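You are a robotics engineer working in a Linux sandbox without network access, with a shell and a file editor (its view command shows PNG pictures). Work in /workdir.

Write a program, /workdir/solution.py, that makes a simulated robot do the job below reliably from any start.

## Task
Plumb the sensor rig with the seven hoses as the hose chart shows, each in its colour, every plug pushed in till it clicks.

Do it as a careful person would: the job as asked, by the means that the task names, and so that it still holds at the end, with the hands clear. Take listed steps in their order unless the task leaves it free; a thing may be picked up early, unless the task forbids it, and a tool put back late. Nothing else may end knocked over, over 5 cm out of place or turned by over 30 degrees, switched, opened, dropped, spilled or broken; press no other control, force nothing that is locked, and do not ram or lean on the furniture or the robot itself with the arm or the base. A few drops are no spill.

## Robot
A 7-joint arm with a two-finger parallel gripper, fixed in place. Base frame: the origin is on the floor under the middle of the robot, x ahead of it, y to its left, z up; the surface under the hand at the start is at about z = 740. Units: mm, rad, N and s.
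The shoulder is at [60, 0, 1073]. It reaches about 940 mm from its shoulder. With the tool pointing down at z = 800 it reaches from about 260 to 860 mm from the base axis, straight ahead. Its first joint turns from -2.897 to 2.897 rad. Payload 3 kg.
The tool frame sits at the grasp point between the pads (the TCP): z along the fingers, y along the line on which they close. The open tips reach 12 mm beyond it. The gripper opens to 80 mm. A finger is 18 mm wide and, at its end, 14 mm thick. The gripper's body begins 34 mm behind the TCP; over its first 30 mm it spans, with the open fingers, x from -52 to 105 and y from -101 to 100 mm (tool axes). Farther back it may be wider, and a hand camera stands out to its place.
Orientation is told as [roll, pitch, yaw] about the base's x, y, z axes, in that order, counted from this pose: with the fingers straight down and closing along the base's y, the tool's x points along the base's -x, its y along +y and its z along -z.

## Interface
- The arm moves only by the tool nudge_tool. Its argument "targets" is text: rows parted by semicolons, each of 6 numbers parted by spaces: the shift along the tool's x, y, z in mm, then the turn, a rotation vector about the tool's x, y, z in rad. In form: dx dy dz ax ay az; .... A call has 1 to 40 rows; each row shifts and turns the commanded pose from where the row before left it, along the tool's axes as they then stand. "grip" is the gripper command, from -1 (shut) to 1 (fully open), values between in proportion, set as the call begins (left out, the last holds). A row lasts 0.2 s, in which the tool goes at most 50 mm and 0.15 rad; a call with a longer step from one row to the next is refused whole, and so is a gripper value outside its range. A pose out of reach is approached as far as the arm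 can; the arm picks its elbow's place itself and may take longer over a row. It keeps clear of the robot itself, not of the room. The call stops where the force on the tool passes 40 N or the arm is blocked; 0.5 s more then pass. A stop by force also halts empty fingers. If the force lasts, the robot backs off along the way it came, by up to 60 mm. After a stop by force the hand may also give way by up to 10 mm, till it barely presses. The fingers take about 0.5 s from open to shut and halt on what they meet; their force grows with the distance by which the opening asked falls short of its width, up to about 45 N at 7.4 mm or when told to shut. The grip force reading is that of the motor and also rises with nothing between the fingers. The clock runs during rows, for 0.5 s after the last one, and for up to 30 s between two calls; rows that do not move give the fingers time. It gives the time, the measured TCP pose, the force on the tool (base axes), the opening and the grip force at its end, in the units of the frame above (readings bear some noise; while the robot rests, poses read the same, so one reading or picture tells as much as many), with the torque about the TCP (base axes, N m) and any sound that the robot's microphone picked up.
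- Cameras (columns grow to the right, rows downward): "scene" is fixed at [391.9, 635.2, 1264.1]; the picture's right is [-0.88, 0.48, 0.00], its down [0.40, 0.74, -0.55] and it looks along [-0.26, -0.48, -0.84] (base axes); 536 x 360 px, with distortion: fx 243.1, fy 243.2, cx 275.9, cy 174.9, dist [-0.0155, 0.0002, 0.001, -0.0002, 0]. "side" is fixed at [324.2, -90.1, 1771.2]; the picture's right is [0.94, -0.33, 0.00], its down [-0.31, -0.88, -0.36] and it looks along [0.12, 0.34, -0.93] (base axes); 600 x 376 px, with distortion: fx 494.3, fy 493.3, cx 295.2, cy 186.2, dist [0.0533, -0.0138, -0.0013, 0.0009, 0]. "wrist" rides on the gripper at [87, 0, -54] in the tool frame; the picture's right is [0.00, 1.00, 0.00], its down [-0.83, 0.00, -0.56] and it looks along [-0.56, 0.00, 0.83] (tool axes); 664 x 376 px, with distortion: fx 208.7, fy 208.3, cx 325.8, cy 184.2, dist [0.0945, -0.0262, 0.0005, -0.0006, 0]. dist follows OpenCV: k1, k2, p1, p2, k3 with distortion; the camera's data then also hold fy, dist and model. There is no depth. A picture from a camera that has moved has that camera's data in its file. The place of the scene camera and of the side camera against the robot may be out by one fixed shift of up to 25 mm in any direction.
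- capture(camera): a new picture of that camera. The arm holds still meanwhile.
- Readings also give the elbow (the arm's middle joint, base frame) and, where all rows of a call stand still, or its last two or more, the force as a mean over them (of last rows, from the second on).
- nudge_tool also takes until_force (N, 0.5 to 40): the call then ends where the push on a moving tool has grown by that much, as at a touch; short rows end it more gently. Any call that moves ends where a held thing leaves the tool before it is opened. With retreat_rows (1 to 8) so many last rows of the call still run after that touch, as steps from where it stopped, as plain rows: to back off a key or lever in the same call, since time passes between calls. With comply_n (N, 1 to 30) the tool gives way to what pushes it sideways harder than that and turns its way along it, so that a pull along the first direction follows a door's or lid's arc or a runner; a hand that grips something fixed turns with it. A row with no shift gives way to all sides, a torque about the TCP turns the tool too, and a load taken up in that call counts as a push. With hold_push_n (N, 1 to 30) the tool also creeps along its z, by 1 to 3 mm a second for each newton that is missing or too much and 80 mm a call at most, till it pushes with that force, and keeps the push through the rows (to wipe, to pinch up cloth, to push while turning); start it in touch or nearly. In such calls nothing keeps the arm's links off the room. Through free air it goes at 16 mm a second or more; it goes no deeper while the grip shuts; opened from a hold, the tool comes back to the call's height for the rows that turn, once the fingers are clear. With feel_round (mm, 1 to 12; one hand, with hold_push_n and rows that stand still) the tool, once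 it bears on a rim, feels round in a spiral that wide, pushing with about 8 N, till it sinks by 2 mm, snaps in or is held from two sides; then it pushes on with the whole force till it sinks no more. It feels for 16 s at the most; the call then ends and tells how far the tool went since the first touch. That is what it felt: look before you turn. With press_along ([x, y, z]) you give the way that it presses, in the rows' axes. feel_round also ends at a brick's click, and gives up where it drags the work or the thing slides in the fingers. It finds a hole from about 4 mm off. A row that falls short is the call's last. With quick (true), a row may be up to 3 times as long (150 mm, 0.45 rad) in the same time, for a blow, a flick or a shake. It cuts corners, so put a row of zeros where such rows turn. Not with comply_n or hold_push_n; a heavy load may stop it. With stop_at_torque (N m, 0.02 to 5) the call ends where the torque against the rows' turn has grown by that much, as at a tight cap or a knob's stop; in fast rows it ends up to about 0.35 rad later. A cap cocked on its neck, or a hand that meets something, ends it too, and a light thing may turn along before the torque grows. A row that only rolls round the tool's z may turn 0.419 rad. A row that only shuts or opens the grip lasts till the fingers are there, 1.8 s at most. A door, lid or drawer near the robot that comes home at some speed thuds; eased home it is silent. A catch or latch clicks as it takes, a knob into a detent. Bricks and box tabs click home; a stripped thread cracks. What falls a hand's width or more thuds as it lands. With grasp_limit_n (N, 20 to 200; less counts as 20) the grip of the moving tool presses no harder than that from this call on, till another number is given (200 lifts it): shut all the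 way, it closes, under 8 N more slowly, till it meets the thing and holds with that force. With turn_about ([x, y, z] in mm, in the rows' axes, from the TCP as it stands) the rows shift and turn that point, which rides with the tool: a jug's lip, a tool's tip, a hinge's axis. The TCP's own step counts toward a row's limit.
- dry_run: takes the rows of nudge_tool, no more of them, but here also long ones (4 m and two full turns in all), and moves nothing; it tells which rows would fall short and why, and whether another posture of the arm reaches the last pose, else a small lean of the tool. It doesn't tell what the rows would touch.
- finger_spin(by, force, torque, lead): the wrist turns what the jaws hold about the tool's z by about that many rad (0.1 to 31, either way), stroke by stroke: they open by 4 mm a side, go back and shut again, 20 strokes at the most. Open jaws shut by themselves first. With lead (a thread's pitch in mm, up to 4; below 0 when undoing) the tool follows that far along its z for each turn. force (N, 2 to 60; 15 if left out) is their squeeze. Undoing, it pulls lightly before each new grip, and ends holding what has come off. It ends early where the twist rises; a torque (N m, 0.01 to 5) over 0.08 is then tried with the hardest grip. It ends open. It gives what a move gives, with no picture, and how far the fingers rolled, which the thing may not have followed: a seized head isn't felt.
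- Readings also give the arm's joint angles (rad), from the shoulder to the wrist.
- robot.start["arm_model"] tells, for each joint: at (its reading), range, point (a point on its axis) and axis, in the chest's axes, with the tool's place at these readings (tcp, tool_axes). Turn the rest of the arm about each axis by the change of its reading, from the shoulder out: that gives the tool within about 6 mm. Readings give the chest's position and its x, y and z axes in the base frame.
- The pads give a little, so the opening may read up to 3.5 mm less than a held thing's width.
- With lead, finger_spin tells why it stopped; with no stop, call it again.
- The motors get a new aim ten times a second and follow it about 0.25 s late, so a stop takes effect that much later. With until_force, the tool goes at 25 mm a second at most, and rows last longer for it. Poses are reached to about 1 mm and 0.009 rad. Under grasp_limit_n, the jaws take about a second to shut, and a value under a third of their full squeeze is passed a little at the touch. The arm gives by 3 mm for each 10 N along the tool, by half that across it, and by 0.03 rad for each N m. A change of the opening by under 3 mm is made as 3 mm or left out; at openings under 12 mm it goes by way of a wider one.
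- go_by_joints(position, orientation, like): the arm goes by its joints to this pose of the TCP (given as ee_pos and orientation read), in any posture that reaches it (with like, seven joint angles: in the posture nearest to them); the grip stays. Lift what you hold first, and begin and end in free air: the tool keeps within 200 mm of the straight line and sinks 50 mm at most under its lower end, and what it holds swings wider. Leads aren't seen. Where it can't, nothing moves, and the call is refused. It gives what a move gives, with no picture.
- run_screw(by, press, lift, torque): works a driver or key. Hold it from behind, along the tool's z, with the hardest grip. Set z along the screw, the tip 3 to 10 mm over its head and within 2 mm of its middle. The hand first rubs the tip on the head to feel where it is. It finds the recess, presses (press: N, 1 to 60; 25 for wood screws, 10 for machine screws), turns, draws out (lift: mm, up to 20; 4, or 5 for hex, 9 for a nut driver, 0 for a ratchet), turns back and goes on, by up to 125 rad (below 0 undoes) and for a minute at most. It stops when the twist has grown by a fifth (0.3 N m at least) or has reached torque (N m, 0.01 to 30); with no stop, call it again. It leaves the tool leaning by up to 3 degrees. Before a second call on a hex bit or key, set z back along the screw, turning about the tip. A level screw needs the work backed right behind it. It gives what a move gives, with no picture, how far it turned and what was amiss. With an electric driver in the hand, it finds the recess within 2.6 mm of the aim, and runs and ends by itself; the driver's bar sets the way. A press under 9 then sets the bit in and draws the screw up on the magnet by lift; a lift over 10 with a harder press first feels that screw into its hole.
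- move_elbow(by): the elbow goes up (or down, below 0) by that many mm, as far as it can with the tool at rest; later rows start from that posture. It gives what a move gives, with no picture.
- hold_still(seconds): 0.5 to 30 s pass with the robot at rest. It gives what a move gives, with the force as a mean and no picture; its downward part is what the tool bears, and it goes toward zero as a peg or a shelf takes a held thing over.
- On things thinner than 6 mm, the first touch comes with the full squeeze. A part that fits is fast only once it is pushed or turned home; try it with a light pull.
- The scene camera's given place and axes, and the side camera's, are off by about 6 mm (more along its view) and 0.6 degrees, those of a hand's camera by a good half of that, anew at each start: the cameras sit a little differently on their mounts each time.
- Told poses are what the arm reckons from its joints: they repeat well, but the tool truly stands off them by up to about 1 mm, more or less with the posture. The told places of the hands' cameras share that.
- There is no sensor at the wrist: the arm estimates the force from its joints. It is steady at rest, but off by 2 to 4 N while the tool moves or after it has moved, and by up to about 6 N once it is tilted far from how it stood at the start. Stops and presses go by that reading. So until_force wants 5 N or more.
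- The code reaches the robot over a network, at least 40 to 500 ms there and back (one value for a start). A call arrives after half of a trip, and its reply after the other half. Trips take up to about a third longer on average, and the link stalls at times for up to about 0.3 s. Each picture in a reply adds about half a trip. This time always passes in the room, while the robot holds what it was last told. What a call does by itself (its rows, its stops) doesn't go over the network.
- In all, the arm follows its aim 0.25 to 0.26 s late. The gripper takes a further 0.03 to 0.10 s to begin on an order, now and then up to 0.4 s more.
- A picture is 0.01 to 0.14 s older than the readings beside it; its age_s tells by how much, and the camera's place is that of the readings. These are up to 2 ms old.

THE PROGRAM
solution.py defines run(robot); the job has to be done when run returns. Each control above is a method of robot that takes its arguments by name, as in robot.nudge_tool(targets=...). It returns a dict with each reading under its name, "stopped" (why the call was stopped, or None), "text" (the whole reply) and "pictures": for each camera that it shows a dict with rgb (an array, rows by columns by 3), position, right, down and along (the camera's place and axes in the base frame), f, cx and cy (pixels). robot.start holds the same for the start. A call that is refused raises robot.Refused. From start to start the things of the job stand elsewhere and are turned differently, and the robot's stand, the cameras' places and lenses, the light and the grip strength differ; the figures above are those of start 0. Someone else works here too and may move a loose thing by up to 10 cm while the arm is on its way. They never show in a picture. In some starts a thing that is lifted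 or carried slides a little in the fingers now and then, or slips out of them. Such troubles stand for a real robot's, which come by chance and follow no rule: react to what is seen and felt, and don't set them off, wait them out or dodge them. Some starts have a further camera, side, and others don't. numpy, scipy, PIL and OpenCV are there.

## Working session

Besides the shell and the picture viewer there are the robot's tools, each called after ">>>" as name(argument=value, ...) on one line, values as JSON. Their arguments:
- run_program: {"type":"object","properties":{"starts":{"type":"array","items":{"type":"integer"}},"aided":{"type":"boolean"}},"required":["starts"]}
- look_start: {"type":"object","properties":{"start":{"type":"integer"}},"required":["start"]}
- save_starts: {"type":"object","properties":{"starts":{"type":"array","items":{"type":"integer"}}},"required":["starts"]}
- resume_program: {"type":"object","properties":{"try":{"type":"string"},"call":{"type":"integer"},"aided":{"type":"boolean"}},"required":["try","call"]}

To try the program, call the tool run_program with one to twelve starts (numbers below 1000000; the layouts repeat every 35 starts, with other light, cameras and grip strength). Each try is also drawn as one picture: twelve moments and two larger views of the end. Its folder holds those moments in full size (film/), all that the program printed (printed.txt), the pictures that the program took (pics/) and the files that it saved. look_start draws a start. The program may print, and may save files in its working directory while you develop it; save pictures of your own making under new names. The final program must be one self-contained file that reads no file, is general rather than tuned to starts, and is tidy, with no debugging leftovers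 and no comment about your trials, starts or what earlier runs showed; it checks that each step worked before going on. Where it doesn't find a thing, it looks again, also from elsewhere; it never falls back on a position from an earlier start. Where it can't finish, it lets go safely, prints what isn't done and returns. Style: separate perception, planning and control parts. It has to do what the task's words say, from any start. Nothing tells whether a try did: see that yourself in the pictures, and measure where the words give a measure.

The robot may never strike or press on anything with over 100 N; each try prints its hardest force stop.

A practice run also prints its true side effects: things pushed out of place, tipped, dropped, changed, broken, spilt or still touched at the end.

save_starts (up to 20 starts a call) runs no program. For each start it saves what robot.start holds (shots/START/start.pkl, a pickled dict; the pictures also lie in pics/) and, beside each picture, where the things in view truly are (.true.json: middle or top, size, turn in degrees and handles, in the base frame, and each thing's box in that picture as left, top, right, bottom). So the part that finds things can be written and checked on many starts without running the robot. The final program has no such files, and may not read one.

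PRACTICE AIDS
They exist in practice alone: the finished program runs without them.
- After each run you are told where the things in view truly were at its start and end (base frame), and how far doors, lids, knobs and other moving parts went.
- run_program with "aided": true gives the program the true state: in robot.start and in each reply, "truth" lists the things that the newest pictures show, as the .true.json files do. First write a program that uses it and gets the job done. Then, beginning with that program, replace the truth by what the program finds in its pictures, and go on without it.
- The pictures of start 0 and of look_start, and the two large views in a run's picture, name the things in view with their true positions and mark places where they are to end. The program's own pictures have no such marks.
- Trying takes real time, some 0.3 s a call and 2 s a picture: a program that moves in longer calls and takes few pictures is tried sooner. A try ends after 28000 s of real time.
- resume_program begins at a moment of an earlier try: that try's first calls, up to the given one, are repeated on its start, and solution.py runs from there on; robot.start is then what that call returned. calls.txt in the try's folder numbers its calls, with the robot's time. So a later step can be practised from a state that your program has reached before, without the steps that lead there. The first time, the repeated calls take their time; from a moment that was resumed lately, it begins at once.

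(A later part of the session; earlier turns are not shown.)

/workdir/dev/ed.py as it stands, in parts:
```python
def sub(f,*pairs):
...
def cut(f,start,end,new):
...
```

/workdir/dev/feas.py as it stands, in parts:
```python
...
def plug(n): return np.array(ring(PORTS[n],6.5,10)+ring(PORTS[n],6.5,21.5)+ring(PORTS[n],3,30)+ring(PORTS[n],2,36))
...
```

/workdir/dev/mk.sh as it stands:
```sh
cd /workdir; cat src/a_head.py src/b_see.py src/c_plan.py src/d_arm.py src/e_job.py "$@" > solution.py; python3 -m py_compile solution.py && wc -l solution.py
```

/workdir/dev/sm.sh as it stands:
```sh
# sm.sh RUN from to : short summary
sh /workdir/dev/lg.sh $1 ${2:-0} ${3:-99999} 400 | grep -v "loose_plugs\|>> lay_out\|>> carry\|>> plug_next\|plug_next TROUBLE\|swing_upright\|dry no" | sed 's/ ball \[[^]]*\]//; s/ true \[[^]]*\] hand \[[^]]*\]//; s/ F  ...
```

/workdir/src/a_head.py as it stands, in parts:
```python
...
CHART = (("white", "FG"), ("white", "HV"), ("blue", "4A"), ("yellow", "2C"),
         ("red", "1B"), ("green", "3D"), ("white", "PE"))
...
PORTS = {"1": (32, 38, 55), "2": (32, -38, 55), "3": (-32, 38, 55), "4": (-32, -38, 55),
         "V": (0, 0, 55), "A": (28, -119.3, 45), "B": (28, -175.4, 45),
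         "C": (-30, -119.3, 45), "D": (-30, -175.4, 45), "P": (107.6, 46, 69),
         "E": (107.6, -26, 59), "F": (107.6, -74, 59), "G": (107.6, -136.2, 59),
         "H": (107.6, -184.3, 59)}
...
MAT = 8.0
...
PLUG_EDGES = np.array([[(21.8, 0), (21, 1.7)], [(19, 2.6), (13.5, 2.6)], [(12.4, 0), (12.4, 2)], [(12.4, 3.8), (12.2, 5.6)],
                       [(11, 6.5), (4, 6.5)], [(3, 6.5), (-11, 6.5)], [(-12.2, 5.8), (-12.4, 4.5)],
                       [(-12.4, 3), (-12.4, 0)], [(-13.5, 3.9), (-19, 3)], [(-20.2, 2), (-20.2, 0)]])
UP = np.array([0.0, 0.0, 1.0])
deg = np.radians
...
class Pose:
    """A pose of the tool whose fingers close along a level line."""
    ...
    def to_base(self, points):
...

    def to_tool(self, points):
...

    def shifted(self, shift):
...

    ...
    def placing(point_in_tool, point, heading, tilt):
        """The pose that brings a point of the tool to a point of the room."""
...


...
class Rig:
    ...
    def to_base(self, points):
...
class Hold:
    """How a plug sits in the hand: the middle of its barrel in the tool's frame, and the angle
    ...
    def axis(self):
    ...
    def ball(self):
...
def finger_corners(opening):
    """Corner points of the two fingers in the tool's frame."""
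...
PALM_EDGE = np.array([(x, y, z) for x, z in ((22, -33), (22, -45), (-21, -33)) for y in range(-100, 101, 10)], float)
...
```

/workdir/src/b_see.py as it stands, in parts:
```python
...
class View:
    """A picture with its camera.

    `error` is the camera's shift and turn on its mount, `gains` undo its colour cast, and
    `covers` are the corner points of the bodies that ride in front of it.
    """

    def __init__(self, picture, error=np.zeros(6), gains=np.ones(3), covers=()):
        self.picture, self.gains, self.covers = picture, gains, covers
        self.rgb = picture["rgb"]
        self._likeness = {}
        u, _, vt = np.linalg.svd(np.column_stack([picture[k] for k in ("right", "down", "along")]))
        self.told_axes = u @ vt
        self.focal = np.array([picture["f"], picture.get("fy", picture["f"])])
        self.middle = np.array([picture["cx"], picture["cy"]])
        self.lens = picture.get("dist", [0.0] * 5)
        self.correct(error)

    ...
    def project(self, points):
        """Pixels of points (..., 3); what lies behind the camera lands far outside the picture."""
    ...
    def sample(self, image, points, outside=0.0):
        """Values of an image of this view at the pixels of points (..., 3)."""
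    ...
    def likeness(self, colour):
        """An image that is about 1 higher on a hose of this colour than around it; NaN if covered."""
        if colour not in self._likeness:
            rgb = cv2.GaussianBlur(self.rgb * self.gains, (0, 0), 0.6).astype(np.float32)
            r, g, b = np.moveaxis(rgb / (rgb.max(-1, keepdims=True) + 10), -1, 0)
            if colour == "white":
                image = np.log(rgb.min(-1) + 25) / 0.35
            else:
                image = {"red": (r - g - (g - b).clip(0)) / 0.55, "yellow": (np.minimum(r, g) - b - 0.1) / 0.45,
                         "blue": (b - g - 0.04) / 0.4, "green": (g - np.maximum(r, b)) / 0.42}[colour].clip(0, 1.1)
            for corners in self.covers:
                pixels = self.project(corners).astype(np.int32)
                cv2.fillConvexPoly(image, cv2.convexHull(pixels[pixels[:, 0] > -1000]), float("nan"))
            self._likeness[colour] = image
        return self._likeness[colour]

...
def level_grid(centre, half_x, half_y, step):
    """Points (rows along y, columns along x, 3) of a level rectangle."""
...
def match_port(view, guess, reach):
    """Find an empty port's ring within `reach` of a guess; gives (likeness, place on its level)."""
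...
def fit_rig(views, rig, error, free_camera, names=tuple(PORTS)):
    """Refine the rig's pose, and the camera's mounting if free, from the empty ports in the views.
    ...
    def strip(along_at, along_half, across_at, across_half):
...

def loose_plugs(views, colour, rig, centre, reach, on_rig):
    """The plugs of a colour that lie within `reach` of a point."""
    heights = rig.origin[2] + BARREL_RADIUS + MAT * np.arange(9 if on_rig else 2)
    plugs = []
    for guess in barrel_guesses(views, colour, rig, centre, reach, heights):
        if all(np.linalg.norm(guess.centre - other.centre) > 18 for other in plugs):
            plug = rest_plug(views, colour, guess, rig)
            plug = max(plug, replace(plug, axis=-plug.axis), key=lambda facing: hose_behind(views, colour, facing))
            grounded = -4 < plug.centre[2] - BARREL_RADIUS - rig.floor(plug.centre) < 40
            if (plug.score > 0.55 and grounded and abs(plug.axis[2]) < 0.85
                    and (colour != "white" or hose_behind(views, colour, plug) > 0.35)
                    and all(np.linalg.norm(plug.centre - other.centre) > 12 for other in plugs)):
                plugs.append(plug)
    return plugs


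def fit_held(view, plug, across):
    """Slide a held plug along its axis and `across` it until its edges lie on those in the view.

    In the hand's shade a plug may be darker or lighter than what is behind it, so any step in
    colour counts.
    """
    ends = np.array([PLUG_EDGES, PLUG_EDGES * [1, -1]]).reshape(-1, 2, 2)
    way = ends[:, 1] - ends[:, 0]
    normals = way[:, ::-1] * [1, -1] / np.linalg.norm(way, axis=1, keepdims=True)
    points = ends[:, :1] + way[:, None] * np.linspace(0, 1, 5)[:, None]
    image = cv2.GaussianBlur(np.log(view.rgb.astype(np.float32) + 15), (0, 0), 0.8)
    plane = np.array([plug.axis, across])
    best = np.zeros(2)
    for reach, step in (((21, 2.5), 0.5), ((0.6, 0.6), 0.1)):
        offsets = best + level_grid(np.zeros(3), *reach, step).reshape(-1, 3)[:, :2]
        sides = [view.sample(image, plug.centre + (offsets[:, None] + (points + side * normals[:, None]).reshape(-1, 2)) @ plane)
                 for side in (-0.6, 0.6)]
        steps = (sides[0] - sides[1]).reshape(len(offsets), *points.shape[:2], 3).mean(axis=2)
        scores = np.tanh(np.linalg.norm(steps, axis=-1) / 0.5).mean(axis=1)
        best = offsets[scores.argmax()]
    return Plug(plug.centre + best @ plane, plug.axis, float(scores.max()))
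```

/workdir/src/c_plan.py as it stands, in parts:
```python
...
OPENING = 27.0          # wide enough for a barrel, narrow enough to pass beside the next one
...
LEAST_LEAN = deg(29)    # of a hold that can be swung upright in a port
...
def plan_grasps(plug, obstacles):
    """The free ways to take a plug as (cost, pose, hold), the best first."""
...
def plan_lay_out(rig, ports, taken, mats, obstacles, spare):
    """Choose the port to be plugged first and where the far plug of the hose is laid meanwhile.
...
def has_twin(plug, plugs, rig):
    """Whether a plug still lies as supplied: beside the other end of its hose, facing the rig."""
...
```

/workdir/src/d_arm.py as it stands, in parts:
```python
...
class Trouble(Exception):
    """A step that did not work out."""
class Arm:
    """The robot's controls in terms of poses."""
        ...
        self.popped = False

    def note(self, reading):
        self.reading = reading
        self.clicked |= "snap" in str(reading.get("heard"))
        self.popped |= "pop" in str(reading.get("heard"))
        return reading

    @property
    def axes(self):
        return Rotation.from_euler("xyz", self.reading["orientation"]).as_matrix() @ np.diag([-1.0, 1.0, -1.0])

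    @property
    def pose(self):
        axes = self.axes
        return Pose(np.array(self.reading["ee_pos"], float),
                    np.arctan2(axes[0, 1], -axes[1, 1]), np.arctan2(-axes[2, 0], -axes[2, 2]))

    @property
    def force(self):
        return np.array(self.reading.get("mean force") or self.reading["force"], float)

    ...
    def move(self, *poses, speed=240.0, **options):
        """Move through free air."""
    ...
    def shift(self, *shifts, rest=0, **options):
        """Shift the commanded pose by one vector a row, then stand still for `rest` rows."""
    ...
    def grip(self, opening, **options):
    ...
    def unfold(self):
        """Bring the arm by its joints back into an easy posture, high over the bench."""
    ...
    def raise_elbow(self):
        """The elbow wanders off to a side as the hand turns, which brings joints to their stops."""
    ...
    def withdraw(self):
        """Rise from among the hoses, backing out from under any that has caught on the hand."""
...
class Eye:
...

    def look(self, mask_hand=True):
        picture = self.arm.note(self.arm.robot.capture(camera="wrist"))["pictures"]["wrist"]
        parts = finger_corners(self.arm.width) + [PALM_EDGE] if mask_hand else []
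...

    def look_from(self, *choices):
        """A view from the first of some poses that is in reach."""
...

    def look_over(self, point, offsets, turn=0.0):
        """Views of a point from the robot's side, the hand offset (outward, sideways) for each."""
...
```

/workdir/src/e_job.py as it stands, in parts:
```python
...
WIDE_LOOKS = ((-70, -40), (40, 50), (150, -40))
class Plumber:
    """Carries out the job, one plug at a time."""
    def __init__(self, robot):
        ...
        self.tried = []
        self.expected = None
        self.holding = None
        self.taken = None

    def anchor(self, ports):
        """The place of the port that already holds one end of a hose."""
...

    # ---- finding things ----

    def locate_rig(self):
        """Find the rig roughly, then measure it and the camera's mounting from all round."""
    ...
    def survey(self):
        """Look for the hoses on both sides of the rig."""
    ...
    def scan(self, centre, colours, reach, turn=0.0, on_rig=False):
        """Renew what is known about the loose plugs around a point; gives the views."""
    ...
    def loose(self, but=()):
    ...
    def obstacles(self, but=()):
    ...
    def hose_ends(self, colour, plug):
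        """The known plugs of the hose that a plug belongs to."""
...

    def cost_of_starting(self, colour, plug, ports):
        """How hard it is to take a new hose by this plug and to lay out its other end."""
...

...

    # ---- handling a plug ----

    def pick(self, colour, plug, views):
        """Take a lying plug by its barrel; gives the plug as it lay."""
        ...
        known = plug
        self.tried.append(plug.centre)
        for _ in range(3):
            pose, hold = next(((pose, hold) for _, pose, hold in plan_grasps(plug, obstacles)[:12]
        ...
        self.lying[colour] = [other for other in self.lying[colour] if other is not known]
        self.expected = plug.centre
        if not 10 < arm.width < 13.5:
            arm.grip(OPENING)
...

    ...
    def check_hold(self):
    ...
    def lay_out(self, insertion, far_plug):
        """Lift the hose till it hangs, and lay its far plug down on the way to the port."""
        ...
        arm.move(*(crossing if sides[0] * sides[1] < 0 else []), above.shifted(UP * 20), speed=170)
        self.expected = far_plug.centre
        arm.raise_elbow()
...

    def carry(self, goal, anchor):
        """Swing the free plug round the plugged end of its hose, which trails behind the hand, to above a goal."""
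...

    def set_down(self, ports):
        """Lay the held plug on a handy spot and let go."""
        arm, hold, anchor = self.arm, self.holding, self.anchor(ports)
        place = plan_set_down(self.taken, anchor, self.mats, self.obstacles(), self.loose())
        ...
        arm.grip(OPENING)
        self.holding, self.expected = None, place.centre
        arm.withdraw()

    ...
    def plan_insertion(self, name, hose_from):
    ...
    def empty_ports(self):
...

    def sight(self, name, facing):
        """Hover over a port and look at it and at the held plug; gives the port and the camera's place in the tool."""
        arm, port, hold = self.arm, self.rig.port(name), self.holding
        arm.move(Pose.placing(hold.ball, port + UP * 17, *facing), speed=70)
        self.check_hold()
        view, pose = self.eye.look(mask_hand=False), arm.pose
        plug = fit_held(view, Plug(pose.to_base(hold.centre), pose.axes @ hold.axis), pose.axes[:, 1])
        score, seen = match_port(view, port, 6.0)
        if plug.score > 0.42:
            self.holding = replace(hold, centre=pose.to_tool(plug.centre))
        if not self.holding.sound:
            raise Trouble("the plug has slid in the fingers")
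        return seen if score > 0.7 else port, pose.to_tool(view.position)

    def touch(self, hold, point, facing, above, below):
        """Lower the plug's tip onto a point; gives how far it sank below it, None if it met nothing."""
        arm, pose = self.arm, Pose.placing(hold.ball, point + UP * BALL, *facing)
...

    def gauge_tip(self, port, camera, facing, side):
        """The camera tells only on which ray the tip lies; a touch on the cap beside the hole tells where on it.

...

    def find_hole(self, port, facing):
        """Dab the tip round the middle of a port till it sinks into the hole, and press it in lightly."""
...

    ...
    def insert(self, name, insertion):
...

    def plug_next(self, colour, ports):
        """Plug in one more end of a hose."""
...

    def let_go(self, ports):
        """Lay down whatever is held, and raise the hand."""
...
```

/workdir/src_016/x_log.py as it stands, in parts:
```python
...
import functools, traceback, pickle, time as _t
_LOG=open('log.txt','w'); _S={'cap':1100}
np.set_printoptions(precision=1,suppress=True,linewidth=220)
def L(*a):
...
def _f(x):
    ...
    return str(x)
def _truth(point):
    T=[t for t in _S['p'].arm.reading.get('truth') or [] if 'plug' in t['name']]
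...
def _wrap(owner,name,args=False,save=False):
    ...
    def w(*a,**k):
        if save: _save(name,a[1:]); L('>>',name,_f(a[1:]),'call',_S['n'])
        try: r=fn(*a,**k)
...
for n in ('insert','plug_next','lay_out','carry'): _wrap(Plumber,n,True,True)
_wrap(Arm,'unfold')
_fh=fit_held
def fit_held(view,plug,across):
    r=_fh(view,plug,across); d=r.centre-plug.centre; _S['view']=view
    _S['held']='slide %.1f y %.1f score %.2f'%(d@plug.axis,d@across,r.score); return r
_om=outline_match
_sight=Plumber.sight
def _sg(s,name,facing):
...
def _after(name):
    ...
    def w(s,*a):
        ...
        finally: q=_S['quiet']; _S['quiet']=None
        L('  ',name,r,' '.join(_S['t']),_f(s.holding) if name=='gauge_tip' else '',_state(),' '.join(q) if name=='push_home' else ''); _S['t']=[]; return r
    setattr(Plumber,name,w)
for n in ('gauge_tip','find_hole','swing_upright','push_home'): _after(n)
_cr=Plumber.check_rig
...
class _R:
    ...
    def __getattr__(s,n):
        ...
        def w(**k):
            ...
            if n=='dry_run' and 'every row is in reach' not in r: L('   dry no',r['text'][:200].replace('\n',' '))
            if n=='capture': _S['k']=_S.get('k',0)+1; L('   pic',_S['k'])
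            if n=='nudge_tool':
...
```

```bash
cd /workdir && cat > /tmp/e.py <<'E'
exec(open('/workdir/dev/ed.py').read())
cut('b_see.py','def fit_held(',None,'''def held_match(view, hold, offsets):
    """How well a view shows the held plug when that is shifted by offsets (along, across).

    In the hand's shade a plug may be darker or lighter than what is behind it, so any step in
    colour counts for an edge; steps along the barrel count against it.
    """
    image = cv2.GaussianBlur(np.log(view.rgb.astype(np.float32) + 15), (0, 0), 0.8)

    def colours(points):
        places = hold.centre + (offsets[:, None] + points.reshape(-1, 2)) @ np.array([hold.axis, [0, 1, 0]])
        return view.sample(image, view.pose.to_base(places)).reshape(len(offsets), *points.shape[:2], 3)

    def strength(steps):
        return np.tanh(np.linalg.norm(steps, axis=-1) / 0.5).reshape(len(offsets), -1).mean(axis=1)

    ends = np.array([PLUG_EDGES, PLUG_EDGES * [1, -1]]).reshape(-1, 2, 2)
    way = ends[:, 1:] - ends[:, :1]
    normals = 0.6 * way[..., ::-1] * [1, -1] / np.linalg.norm(way, axis=-1, keepdims=True)
    edges = ends[:, :1] + way * np.linspace(0, 1, 5)[:, None]
    barrel = colours(level_grid(np.zeros(3), 10, 4, 2)[..., :2])
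    return strength((colours(edges + normals) - colours(edges - normals)).mean(axis=2)) - 0.7 * strength(np.diff(barrel, axis=2))


def fit_held(views, hold):
    """Find how far a held plug has slid along its axis, and its place across it; gives (score, hold)."""
    best = np.zeros(2)
    for reach, step in (((21, 2.5), 0.5), ((0.6, 0.6), 0.1)):
        offsets = best + level_grid(np.zeros(3), *reach, step).reshape(-1, 3)[:, :2]
        scores = np.mean([held_match(view, hold, offsets) for view in views], axis=0)
        scores -= 0.04 * np.tanh((offsets[:, 0] / 6) ** 2)
        best = offsets[scores.argmax()]
    return float(scores.max()), replace(hold, centre=hold.centre + best[0] * hold.axis + [0, best[1], 0])
''')
sub('b_see.py','''    `error` is the camera's shift and turn on its mount, `gains` undo its colour cast, and
    `covers` are the corner points of the bodies that ride in front of it.''','''    `error` is the camera's shift and turn on its mount, `gains` undo its colour cast, `pose` is that
    of the hand it rides on, and `covers` are the corner points of the hand's parts in front of it.''',
'''gains=np.ones(3), covers=()):
        self.picture, self.gains, self.covers = picture, gains, covers''','''gains=np.ones(3), pose=None, covers=()):
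        self.picture, self.gains, self.pose, self.covers = picture, gains, pose, covers''',
'pixels = self.project(corners).astype(np.int32)','pixels = self.project(self.pose.to_base(corners)).astype(np.int32)')
cut('d_arm.py','    def look(self','    def look_from','''    def look(self):
        picture = self.arm.note(self.arm.robot.capture(camera="wrist"))["pictures"]["wrist"]
        return View(picture, self.error, self.gains, self.arm.pose, finger_corners(self.arm.width) + [PALM_EDGE])

''')
cut('e_job.py','    def sight(self','    def touch(','''    def sight(self, name, facing):
        """Come down over a port, looking at it and at the held plug; gives the port and the camera's place in the tool."""
        arm, port, views = self.arm, self.rig.port(name), []
        for height in (45, 19):
            arm.move(Pose.placing(self.holding.ball, port + UP * height, *facing), speed=80)
            self.check_hold()
            views.append(self.eye.look())
        score, hold = fit_held(views, self.holding)
        if score > 0.15:
            self.holding = hold
        if not self.holding.sound:
            raise Trouble("the plug has slid in the fingers")
        sightings = [match_port(view, port, 6.0) for view in reversed(views)]
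        return next((seen for score, seen in sightings if score > 0.7), port), arm.pose.to_tool(views[-1].position)

''')
sub('x_log.py','''def fit_held(view,plug,across):
    r=_fh(view,plug,across); d=r.centre-plug.centre; _S['view']=view
    _S['held']='slide %.1f y %.1f score %.2f'%(d@plug.axis,d@across,r.score); return r''','''def fit_held(views,hold):
    r=_fh(views,hold); d=r[1].centre-hold.centre; _S['view']=views[-1]
    _S['held']='slide %.1f y %.1f score %.2f'%(d@hold.axis,d[1],r[0])
    if not r[1].sound: L('unsound',_S['held'],'pic',_S['k'])
    return r''',
"_S={'cap':1100}","_S={'cap':2000}",
"for n in ('gauge_tip','find_hole','swing_upright','push_home'): _after(n)","for n in ('gauge_tip','find_hole','swing','push'): _after(n)",
"if name=='push_home' else ''","if name=='push' else ''",
"L('  ',name,r,","L('  ',name,_f(r),",
"L('>>',name,_f(a[1:]),'call',_S['n'])","L('>>',name,_f(a[1:]),'call',_S['n'],_q())",
"def _truth(","def _q():\n    a=_S['p'].arm; return 'q %s skew %.2f'%(np.array(a.reading['joint angles']),a.skew)\ndef _truth(",
"""            if n=='capture':""","""            if n=='move_elbow': x=_q(); p.arm.reading=r; L('   elbow',x,'>',_q(),r['stopped'] or '')
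            if n=='capture':""",
"_wrap(Arm,'unfold')","_wrap(Arm,'unfold')\n_fl=Arm.feel\ndef _feel(s,*a,**k):\n    r=_fl(s,*a,**k)\n    if r and k.get('force',0)>=9: L('   caught',_f(s.pose),'F',s.force)\n    return r\nArm.feel=_feel")
E
python3 /tmp/e.py && cat > dev/sm.py <<'E'
import sys,re
# sm.py RUN [from to]: one line per insertion
run=sys.argv[1]; a,b=[float(x) for x in (sys.argv[2:]+['0','1e9'][len(sys.argv)-2:])]
out=[]; dry=0
for l in open('/workdir/runs/%s/log.txt'%run):
    m=re.match(r' *([\d.]+) +(.*)',l)
    if not m or not a<=float(m[1])<=b: continue
    t,x='%.0f'%float(m[1]),re.sub(r' +',' ',m[2]).replace('[ ','[').replace(' -> ',' ').strip(); w=x.split()[0]
    tilt=(re.findall(r'tilt (\d+)',x) or [''])[0]; tilt=tilt and ' t'+tilt
    if w in('pic','loose_plugs','elbow','Traceback') or x.startswith(('>> lay','>> carry','>> plug_next','plug_next T')): continue
    if w=='dry': dry+=1; continue
    if dry: out.append(' (dry%d)'%dry); dry=0
    if w=='pick' and 'TROUBLE' not in x: out.append('\n%s %s'%(t,re.sub(r'pick Plug\((.*) s[\d.]+\)',r'\1',x).replace(' r0','')))
    elif x.startswith('>> insert'): out.append(' >%s'%re.sub(r'>> insert \[(\w).*\] (h\d+ t-?\d+).*call (\d+).*',r'\1 \2 #\3',x))
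    elif w=='sight': out.append(' |%s'%re.sub(r'sight slide (\S+) y \S+ score (\S+) port (\S+) .*pic (\d+)',lambda m:'s%s/%s%s k%s'%(m[1],m[2],'' if float(m[3])>.7 else ' p'+m[3],m[4]),x))
    elif w=='gauge_tip': out.append(' g%s%s'%(re.sub(r'gauge_tip \S+ (.*) Hold\(\[.*?\] (-?\d+)\).*',r'\1 L\2',x),tilt))
    elif w=='find_hole': out.append(' f%s'%re.sub(r'find_hole \S+ (.*) ball.*',r'\1',x))
    elif w=='swing': out.append(' ~'+tilt.strip())
    elif w=='push': out.append(' %s%d%s'%('OK' if 'True' in x else 'NO',x.count('@'),tilt if 'False' in x else ''))
    else: out.append('\n   %s %s'%(t,x[:125]))
print(run+''.join(out))
E
cat > dev/res.py <<'E'
import sys,base64
# res.py RUN CALL TAG [file with def go(p,args)] -> src/x_resume.py
run,call,tag=sys.argv[1:4]
blob=base64.b64encode(open('/workdir/runs/%s/state_%04d_%s.pkl'%(run,int(call),tag),'rb').read()).decode()
body=open(sys.argv[4]).read() if len(sys.argv)>4 else '''
def go(p,args):
    if %r=='insert':
        ports=[x for c,x in CHART if args[0] in x][0]
        try: p.insert(*args)
        except Trouble as t: p.let_go(ports)
    p.work()
'''%tag
open('/workdir/src/x_resume.py','w').write('''
import base64
def _dec(x):
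    if isinstance(x,tuple) and len(x)==2 and isinstance(x[0],str) and isinstance(x[1],dict):
        o=object.__new__(globals()[x[0]]); o.__dict__.update({k:_dec(v) for k,v in x[1].items()}); return o
    if isinstance(x,list): return [_dec(y) for y in x]
    if isinstance(x,dict): return {k:_dec(v) for k,v in x.items()}
    return x
%s
def _run(robot):
    s=_dec(pickle.loads(base64.b64decode(%r))); _S['n']=%d; _S['k']=0
    p=Plumber(robot); p.__dict__.update(s['st']); p.eye.error,p.eye.gains,p.arm.aim=s['error'],s['gains'],s['aim']
    go(p,s['args'])
'''%(body,blob,int(call)))
E
sh dev/mk.sh src/x_log.py; ls runs/016_start12/*.pkl | head -8
```

```text
1453 solution.py
runs/016_start12/state_0031_plug_next.pkl
runs/016_start12/state_0046_lay_out.pkl
runs/016_start12/state_0050_insert.pkl
runs/016_start12/state_0091_plug_next.pkl
runs/016_start12/state_0106_carry.pkl
runs/016_start12/state_0108_insert.pkl
runs/016_start12/state_0133_plug_next.pkl
runs/016_start12/state_0148_lay_out.pkl
```

```bash
cd /workdir && cat > /tmp/go.py <<'E'
def go(p,args):
    arm=p.arm; port=p.rig.port('F'); h=p.rig.yaw+deg(130)
    hold=Hold(np.array([-5.6,0,12.0]),deg(70)); pose=Pose.placing(hold.centre,port+UP*12,h,deg(20))
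    arm.move(pose.shifted(UP*30)); arm.move(pose,speed=30); arm.grip(0); L('w',arm.width,arm.force)
    for i in range(22):
        arm.shift(UP*1.0,rest=2); print('%.1f:%.0f%s'%(arm.pose.position[2]-pose.position[2],arm.force[2],arm.reading.get('heard') or ''),end=' ')
        if i in (8,14): p.eye.look()
        if arm.popped: break
    p.eye.look(); arm.shift(UP*5,UP*5); print(arm.force,arm.width)
    r=fit_rig([p.eye.look()],p.rig,p.eye.error,False,p.empty_ports()); print(r[0].origin-p.rig.origin,r[2])
    for q in range(2):
        print(_q()); arm.note(arm.robot.move_elbow(by=250)); print(_q(),arm.reading['text'][:300],arm.pose.position-arm.aim)
E
python3 dev/res.py 016_start12 133 plug_next /tmp/go.py && sh dev/mk.sh src/x_log.py src/x_resume.py
```

```text
1478 solution.py
```

>>> resume_program(try="016_start12", call=133, aided=true)

```text
start 12: the program crashed; ended at 245 s after 13 calls; force stops 0; side effects: rig hose white1 b is still touched; picture: runs/017_start12/film.png
truly, at the start (base frame, mm): red hose middle [337.0, 414.0, 751.0]; red hose plug middle [384.0, 332.0, 754.0], turned 42.0 degrees; red hose plug middle [412.0, 358.0, 754.0], turned -138.0 degrees; white hose middle [881.0, 38.0, 751.0]; white hose plug middle [800.0, 85.0, 754.0], turned -131.0 degrees; white hose plug middle [825.0, 113.0, 754.0], turned 48.0 degrees; white hose middle [822.0, -29.0, 751.0]; white hose plug middle [740.0, 18.0, 754.0], turned -131.0 degrees; white hose plug middle [765.0, 46.0, 754.0], turned 48.0 degrees; white hose middle [762.0, -96.0, 751.0]; white hose plug middle [680.0, -49.0, 754.0], turned -131.0 degrees; white hose plug middle [706.0, -21.0, 754.0], turned 48.0 degrees; yellow hose middle [283.0, 365.0, 751.0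]; yellow hose plug middle [331.0, 284.0, 754.0], turned -136.0 degrees; yellow hose plug middle [359.0, 310.0, 754.0], turned -137.0 degrees; green hose middle [444.0, 510.0, 751.0]
truly, at the end (base frame, mm): red hose middle [337.0, 414.0, 751.0]; red hose plug middle [384.0, 332.0, 754.0], turned 42.0 degrees; red hose plug middle [412.0, 358.0, 754.0], turned -138.0 degrees; white hose middle [877.0, 35.0, 751.0]; white hose plug middle [799.0, 86.0, 755.0], turned 40.0 degrees; white hose plug middle [825.0, 113.0, 755.0], turned -128.0 degrees; white hose middle [716.0, 224.0, 879.0]; white hose plug middle [700.0, 217.0, 810.0], turned -168.0 degrees; white hose plug middle [654.0, 257.0, 818.0], turned 122.0 degrees; white hose middle [762.0, -96.0, 751.0]; white hose plug middle [680.0, -49.0, 755.0], turned -132.0 degrees; white hose plug middle [706.0, -21.0, 754.0], turned 48.0 degrees; yellow hose middle [283.0, 365.0, 751.0]; yellow hose plug middle [331.0, 284.0, 754.0], turned -136.0 degrees; yellow hose plug middle [359.0, 310.0, 754.0], turned -137.0 degrees; green hose middle [444.0, 510.0, 751.0]
0.3:1 0.3:-4 0.4:-5 0.4:-8 0.5:-11 1.4:-12 2.4:-16 3.3:-16 8.6:-0pop Traceback (most recent call last):
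  File "solution.py", line 1451, in run
    try: _run(_R(robot))
         ~~~~^^^^^^^^^^^
  File "solution.py", line 1478, in _run
    go(p,s['args'])
    ~~^^^^^^^^^^^^^
  File "solution.py", line 1468, in go
    if i in (8,14): p.eye.look()
                    ~~~~~~~~~~^^
  File "solution.py", line 929, in look
    return View(picture, self.error, self.gains, self.arm.pose, finger_corners(self.arm.width) + [PALM_EDGE])
                                                 ^^^^^^^^^^^^^
  File "solution.py", line 807, in pose
    axes = self.axes
           ^^^^^^^^^
  File "solution.py", line 803, in axes
    return Rotation.from_euler("xyz", self.reading["orientation"]).as_matrix() @ np.diag([-1.0, 1.0, -1.0])
                                      ~~~~~~~~~~~~^^^^^^^^^^^^^^^
KeyError: 'orientation'

During handling of the above exception, another exception occurred:

Traceback (most recent call last):
  File "solution.py", line 1452, in run
    except (Exception,_Cap): L(traceback.format_exc()); print(traceback.format_exc()[-100:])
                             ~^^^^^^^^^^^^^^^^^^^^^^^^
  File "solution.py", line 1353, in L
    _LOG.write('%6.1f '%_S['p'].arm.reading['time_s']+' '.join(str(x) for x in a)+'\n'); _LOG.flush()
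                        ~~~~~~~~~~~~~~~~~~~^^^^^^^^^^
KeyError: 'time_s'
```

```bash
cd /workdir && cat > /tmp/e.py <<'E'
exec(open('/workdir/dev/ed.py').read())
sub('d_arm.py','''    def note(self, reading):
        self.reading = reading
        self.clicked |= "snap" in str(reading.get("heard"))
        self.popped |= "pop" in str(reading.get("heard"))
        return reading
''','''    def note(self, reply):
        """Keep a reply's readings and sounds."""
        if "ee_pos" in reply and "orientation" in reply:
            self.reading = reply
        self.clicked |= "snap" in str(reply.get("heard"))
        self.popped |= "pop" in str(reply.get("heard"))
        return reply
''')
sub('e_job.py','''        self.expected = None
        self.holding = None
''','''        self.expected = {}
        self.hose = ""
        self.holding = None
''')
cut('e_job.py','    def anchor(self','    # ---- finding','''    @property
    def anchor(self):
        """The place of the port that already holds one end of the hose in work."""
        return next((self.rig.port(name) for name in self.hose if name in self.seated), None)

''')
cut('e_job.py','    def cost_of_starting','    # ---- handling','''    def cost_of_starting(self, colour, plug):
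        """How hard it is to take a new hose by this plug and to lay out its other end."""
        grasps = plan_grasps(plug, self.obstacles(but=[plug]))
        ends = self.hose_ends(colour, plug)
        laying = plan_lay_out(self.rig, self.hose, plug, self.mats, self.obstacles(ends), self.loose(ends))[0]
        failures = sum(np.linalg.norm(plug.centre - place) < 15 for place in self.tried)
        return (grasps[0][0] if grasps else 500) + laying + 150 * failures + 0.03 * np.linalg.norm(plug.centre[:2])

    def choose_plug(self, colour):
        """The known plug to take next: the free end of the hose in work, or one of a new hose."""
        plugs, anchor = self.lying[colour], self.anchor
        expected = self.expected.get(self.hose, anchor)
        supplied = [plug for plug in plugs if has_twin(plug, plugs, self.rig)]
        if expected is None:
            return min(supplied or plugs, key=lambda plug: self.cost_of_starting(colour, plug), default=None)
        if colour == "white" and anchor is not None:
            plugs = [plug for plug in plugs if not has_twin(plug, plugs, self.rig)]
        if anchor is not None:
            plugs = [plug for plug in plugs if np.linalg.norm(plug.centre - anchor) < 340]
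        return min(plugs, default=None, key=lambda plug: np.linalg.norm(plug.centre - expected)
                   + 150 * sum(np.linalg.norm(plug.centre - place) < 15 for place in self.tried))

    def find_plug(self, colour):
        """Look for the next plug where it should be, then farther round; gives it with the views of it."""
        first = self.expected.get(self.hose)
        if first is None and self.choose_plug(colour):
            first = self.choose_plug(colour).centre
        places = [(first, 130, 0.0, False)] if first is not None else []
        places += [(self.rig.to_base((x, y, MAT)), 200, deg(turn), abs(y + 60) < 100)
                   for turn in (0, 70) for x, y in ((20, -60), (0, -340), (0, 230))]
        for centre, reach, turn, on_rig in places:
            views = self.scan(centre, [colour], reach, turn, on_rig)
            plug = self.choose_plug(colour)
            if plug and np.abs(plug.centre - centre)[:2].max() < reach + 20:
                return plug, views
        raise Trouble("no loose %s plug was found" % colour)

    def inspect(self):
        """Look over the rig: a port whose hole shows holds no plug."""
        views = self.eye.look_over(self.rig.to_base((20, -65, 55)), WIDE_LOOKS)
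        rig, _, agreeing = fit_rig(views, self.rig, self.eye.error, free_camera=False)
        if agreeing >= 4:
            self.rig = rig
        self.arm.popped = False
        self.seated = {name for name in self.seated
                       if all(match_port(view, self.rig.port(name), 4.0)[0] < 0.78 for view in views)}

''')
sub('e_job.py','''        self.expected = plug.centre
''','''        self.expected[self.hose] = plug.centre
''','''        self.holding = hold
        return plug
''','''        self.tried.pop()
        self.holding = hold
        return plug
''','self.expected = far_plug.centre','self.expected[self.hose] = far_plug.centre',
'''    def set_down(self, ports):''','''    def set_down(self):''',
'self.holding, self.anchor(ports)','self.holding, self.anchor',
'''        self.holding, self.expected = None, place.centre
''','''        self.holding, self.expected[self.hose] = None, place.centre
''','self.tried.append(plug.centre)\n','self.tried.append(plug.centre)\n')
cut('e_job.py','    def plug_next(self',None,'''    def plug_first_end(self):
        """With a new hose in hand, lay out its far end and plug in the held one."""
        _, name, far_plug = plan_lay_out(self.rig, self.hose, self.taken, self.mats, self.obstacles(), self.loose())
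        insertion = self.plan_insertion(name, far_plug.centre)
        self.lay_out(insertion, far_plug)
        self.insert(name, insertion)

    def plug_next(self, colour):
        """Plug in one more end of the hose in work."""
        anchor = self.anchor
        self.arm.raise_elbow()
        if self.arm.skew > 0.8:
            self.arm.unfold()
        plug = self.taken = self.pick(colour, *self.find_plug(colour))
        if anchor is None:
            ends = self.hose_ends(colour, plug)
            self.lying[colour] = [other for other in self.lying[colour] if not any(other is end for end in ends)]
        if self.holding.lean < LEAST_LEAN or plug.axis[2] != 0:
            self.set_down()
        elif anchor is None:
            self.plug_first_end()
        else:
            name = next(name for name in self.hose if name not in self.seated)
            insertion = self.plan_insertion(name, anchor)
            self.carry(insertion.on_rim, anchor)
            self.insert(name, insertion)

    def let_go(self):
        """Lay down whatever is held, and raise the hand."""
        arm = self.arm
        try:
            if self.holding and arm.width > 5:
                self.set_down()
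            arm.grip(OPENING)
            arm.withdraw()
        except Trouble:
            arm.grip(OPENING)
            arm.shift(*[UP * 5] * 30, until_force=15)
            arm.unfold()
        self.holding = None

    def plumb(self, colour, ports):
        """Plug in both ends of a hose, with a few tries to spare."""
        self.hose, self.tried = ports, []
        for _ in range(7):
            try:
                if self.arm.popped:
                    self.inspect()
                if self.seated.issuperset(ports):
                    return
                self.plug_next(colour)
            except Trouble as trouble:
                print("%s hose %s-%s: %s" % (colour, *ports, trouble))
                self.let_go()

    def work(self):
        for _ in range(3):
            for colour, ports in CHART:
                self.plumb(colour, ports)
            self.inspect()
            if self.seated.issuperset(PORTS):
                break


def run(robot):
    plumber = Plumber(robot)
    plumber.locate_rig()
    plumber.survey()
    plumber.work()
''')
sub('x_log.py',"_wrap(Arm,'unfold')\n","_wrap(Arm,'unfold')\n_in=Plumber.inspect\ndef _insp(s):\n    b=set(s.seated); _in(s); L('inspect lost',b-s.seated,'pic',_S['k'])\nPlumber.inspect=_insp\n",
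"if n=='move_elbow': x=_q(); p.arm.reading=r;","if n=='move_elbow': x=_q(); p.arm.note(r);")
E
python3 /tmp/e.py && sed -i 's/p.let_go(ports)/p.let_go()/; s/ports=\[x for/p.hose=[x for/' dev/res.py && cat > /tmp/go.py <<'E'
def go(p,args):
    p.expected={}; arm=p.arm
    arm.withdraw()
    print(_q()); r=arm.note(arm.robot.move_elbow(by=250)); print(_q(),list(r),arm.pose.position-arm.aim)
    print(list(arm.robot.capture(camera='wrist')))
    p.inspect()
    _S['cap']=430
    p.work()
E
python3 dev/res.py 016_start12 133 plug_next /tmp/go.py && sh dev/mk.sh src/x_log.py src/x_resume.py
```

```text
1511 solution.py
```

>>> resume_program(try="016_start12", call=133)

```text
start 12: the program ran to its end; ended at 436 s after 117 calls; force stops 0; side effects: rig hose blue6 b is still touched; picture: runs/018_start12/film.png
truly, at the start (base frame, mm): red hose middle [337.0, 414.0, 751.0]; red hose plug middle [384.0, 332.0, 754.0], turned 42.0 degrees; red hose plug middle [412.0, 358.0, 754.0], turned -138.0 degrees; white hose middle [881.0, 38.0, 751.0]; white hose plug middle [800.0, 85.0, 754.0], turned -131.0 degrees; white hose plug middle [825.0, 113.0, 754.0], turned 48.0 degrees; white hose middle [822.0, -29.0, 751.0]; white hose plug middle [740.0, 18.0, 754.0], turned -131.0 degrees; white hose plug middle [765.0, 46.0, 754.0], turned 48.0 degrees; white hose middle [762.0, -96.0, 751.0]; white hose plug middle [680.0, -49.0, 754.0], turned -131.0 degrees; white hose plug middle [706.0, -21.0, 754.0], turned 48.0 degrees; yellow hose middle [283.0, 365.0, 751.0]; yellow hose plug middle [331.0, 284.0, 754.0], turned -136.0 degrees; yellow hose plug middle [359.0, 310.0, 754.0], turned -137.0 degrees; green hose middle [444.0, 510.0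, 751.0]
truly, at the end (base frame, mm): red hose middle [337.0, 414.0, 751.0]; red hose plug middle [384.0, 332.0, 754.0], turned 42.0 degrees; red hose plug middle [412.0, 358.0, 754.0], turned -138.0 degrees; white hose middle [877.0, 35.0, 751.0]; white hose plug middle [799.0, 86.0, 755.0], turned 39.0 degrees; white hose plug middle [825.0, 113.0, 755.0], turned -132.0 degrees; white hose middle [713.0, 256.0, 829.0]; white hose plug middle [700.0, 217.0, 810.0], turned -169.0 degrees; white hose plug middle [653.0, 256.0, 810.0], turned 121.0 degrees; white hose middle [637.0, 179.0, 845.0]; white hose plug middle [737.0, 186.0, 810.0], turned -172.0 degrees; white hose plug middle [529.0, 222.0, 806.0], turned 69.0 degrees; yellow hose middle [283.0, 365.0, 751.0]; yellow hose plug middle [331.0, 284.0, 754.0], turned -136.0 degrees; yellow hose plug middle [359.0, 310.0, 754.0], turned -137.0 degrees; green hose middle [444.0, 510.0, 751.0]
q [ 0.7  0.3 -0.3  2.2 -0.3  0.3  0.7] skew 0.22
q [ 0.7  0.3 -0.3  2.2 -0.3  0.3  0.7] skew 0.22 ['stopped', 'text', 'time_s', 'ee_pos', 'orientation', 'force', 'torque', 'grip_width', 'gripper_force', 'joint angles', 'elbow', 'out of reach, approached as far as the arm can', 'chest position', 'chest axes', 'pictures'] [-0.7 -0.1 -0.5]
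['stopped', 'text', 'taken', 'pictures']
w
    if r['time_s']>_S['cap']: raise _Cap
                              ^^^^^^^^^^
<run_path>._Cap

seated FGHV
```

```bash
cd /workdir && python3 dev/sm.py 018_start12; grep "elbow\|>> " runs/018_start12/log.txt | sed 's/Ins(.*)\]//; s/  */ /g' | cut -c1-170
```

```text
018_start12
   239 inspect lost set() pic 4
261 [-108 -294 14] h88 >H h130 t30 #165 |s-0.8/0.33 k10 g-0.4 L38 f2.6 ~ OK11
   326 #192 Pose([102 -177 78] h130 t31) F [1.4, -0.7, 12.7] 11.5
352 [-33 -342 14] h214 >V h120 t20 #211 |s-0.3/0.43 k16 g-0.4 L47 f1.8 ~ OK5
425 [99 167 14] h262
 230.7 elbow q [ 0.7 0.3 -0.3 2.2 -0.3 0.3 0.7] skew 0.22 > q [ 0.7 0.3 -0.3 2.2 -0.3 0.3 0.7] skew 0.22 
 239.0 >> plug_next [white] call 145 q [ 0.4 0.6 -0.1 1.3 0. 1.4 -0.1] skew 0.07
 261.0 >> lay_out [ call 160 q [-0. 1. -0.2 1.3 0.5 1.4 0.3] skew 0.17
 285.8 >> insert [H call 165 q [ 0.5 0.5 -0.2 2. -0.3 0.2 0.6] skew 0.15
 332.8 >> plug_next [white] call 194 q [ 0.5 0.5 -0.2 2. -0.3 0.2 0.6] skew 0.16
 351.8 >> carry [Pose([ 1 -2 84] h120 t20) [738. 186.6 799.3]] call 209 q [ 0.2 1.1 -0.1 1.2 -0.7 1.2 -0.9] skew 0.03
 365.8 >> insert [V call 211 q [ 0.5 0.1 -0.1 2.5 -0.6 0.3 1.2] skew 0.02
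 403.3 >> plug_next [blue] call 234 q [ 0.5 0.1 -0. 2.5 -0.5 0.4 1.1] skew 0.06
 425.3 >> lay_out [ call 249 q [ 0.8 0.8 0.2 1.9 -1.1 1.1 -0.6] skew 0.24
```

```bash
cd /workdir && sed -i "s/_S={'cap':2000}/_S={'cap':1800}/" src/x_log.py && sh dev/mk.sh src/x_log.py
```

```text
1490 solution.py
```

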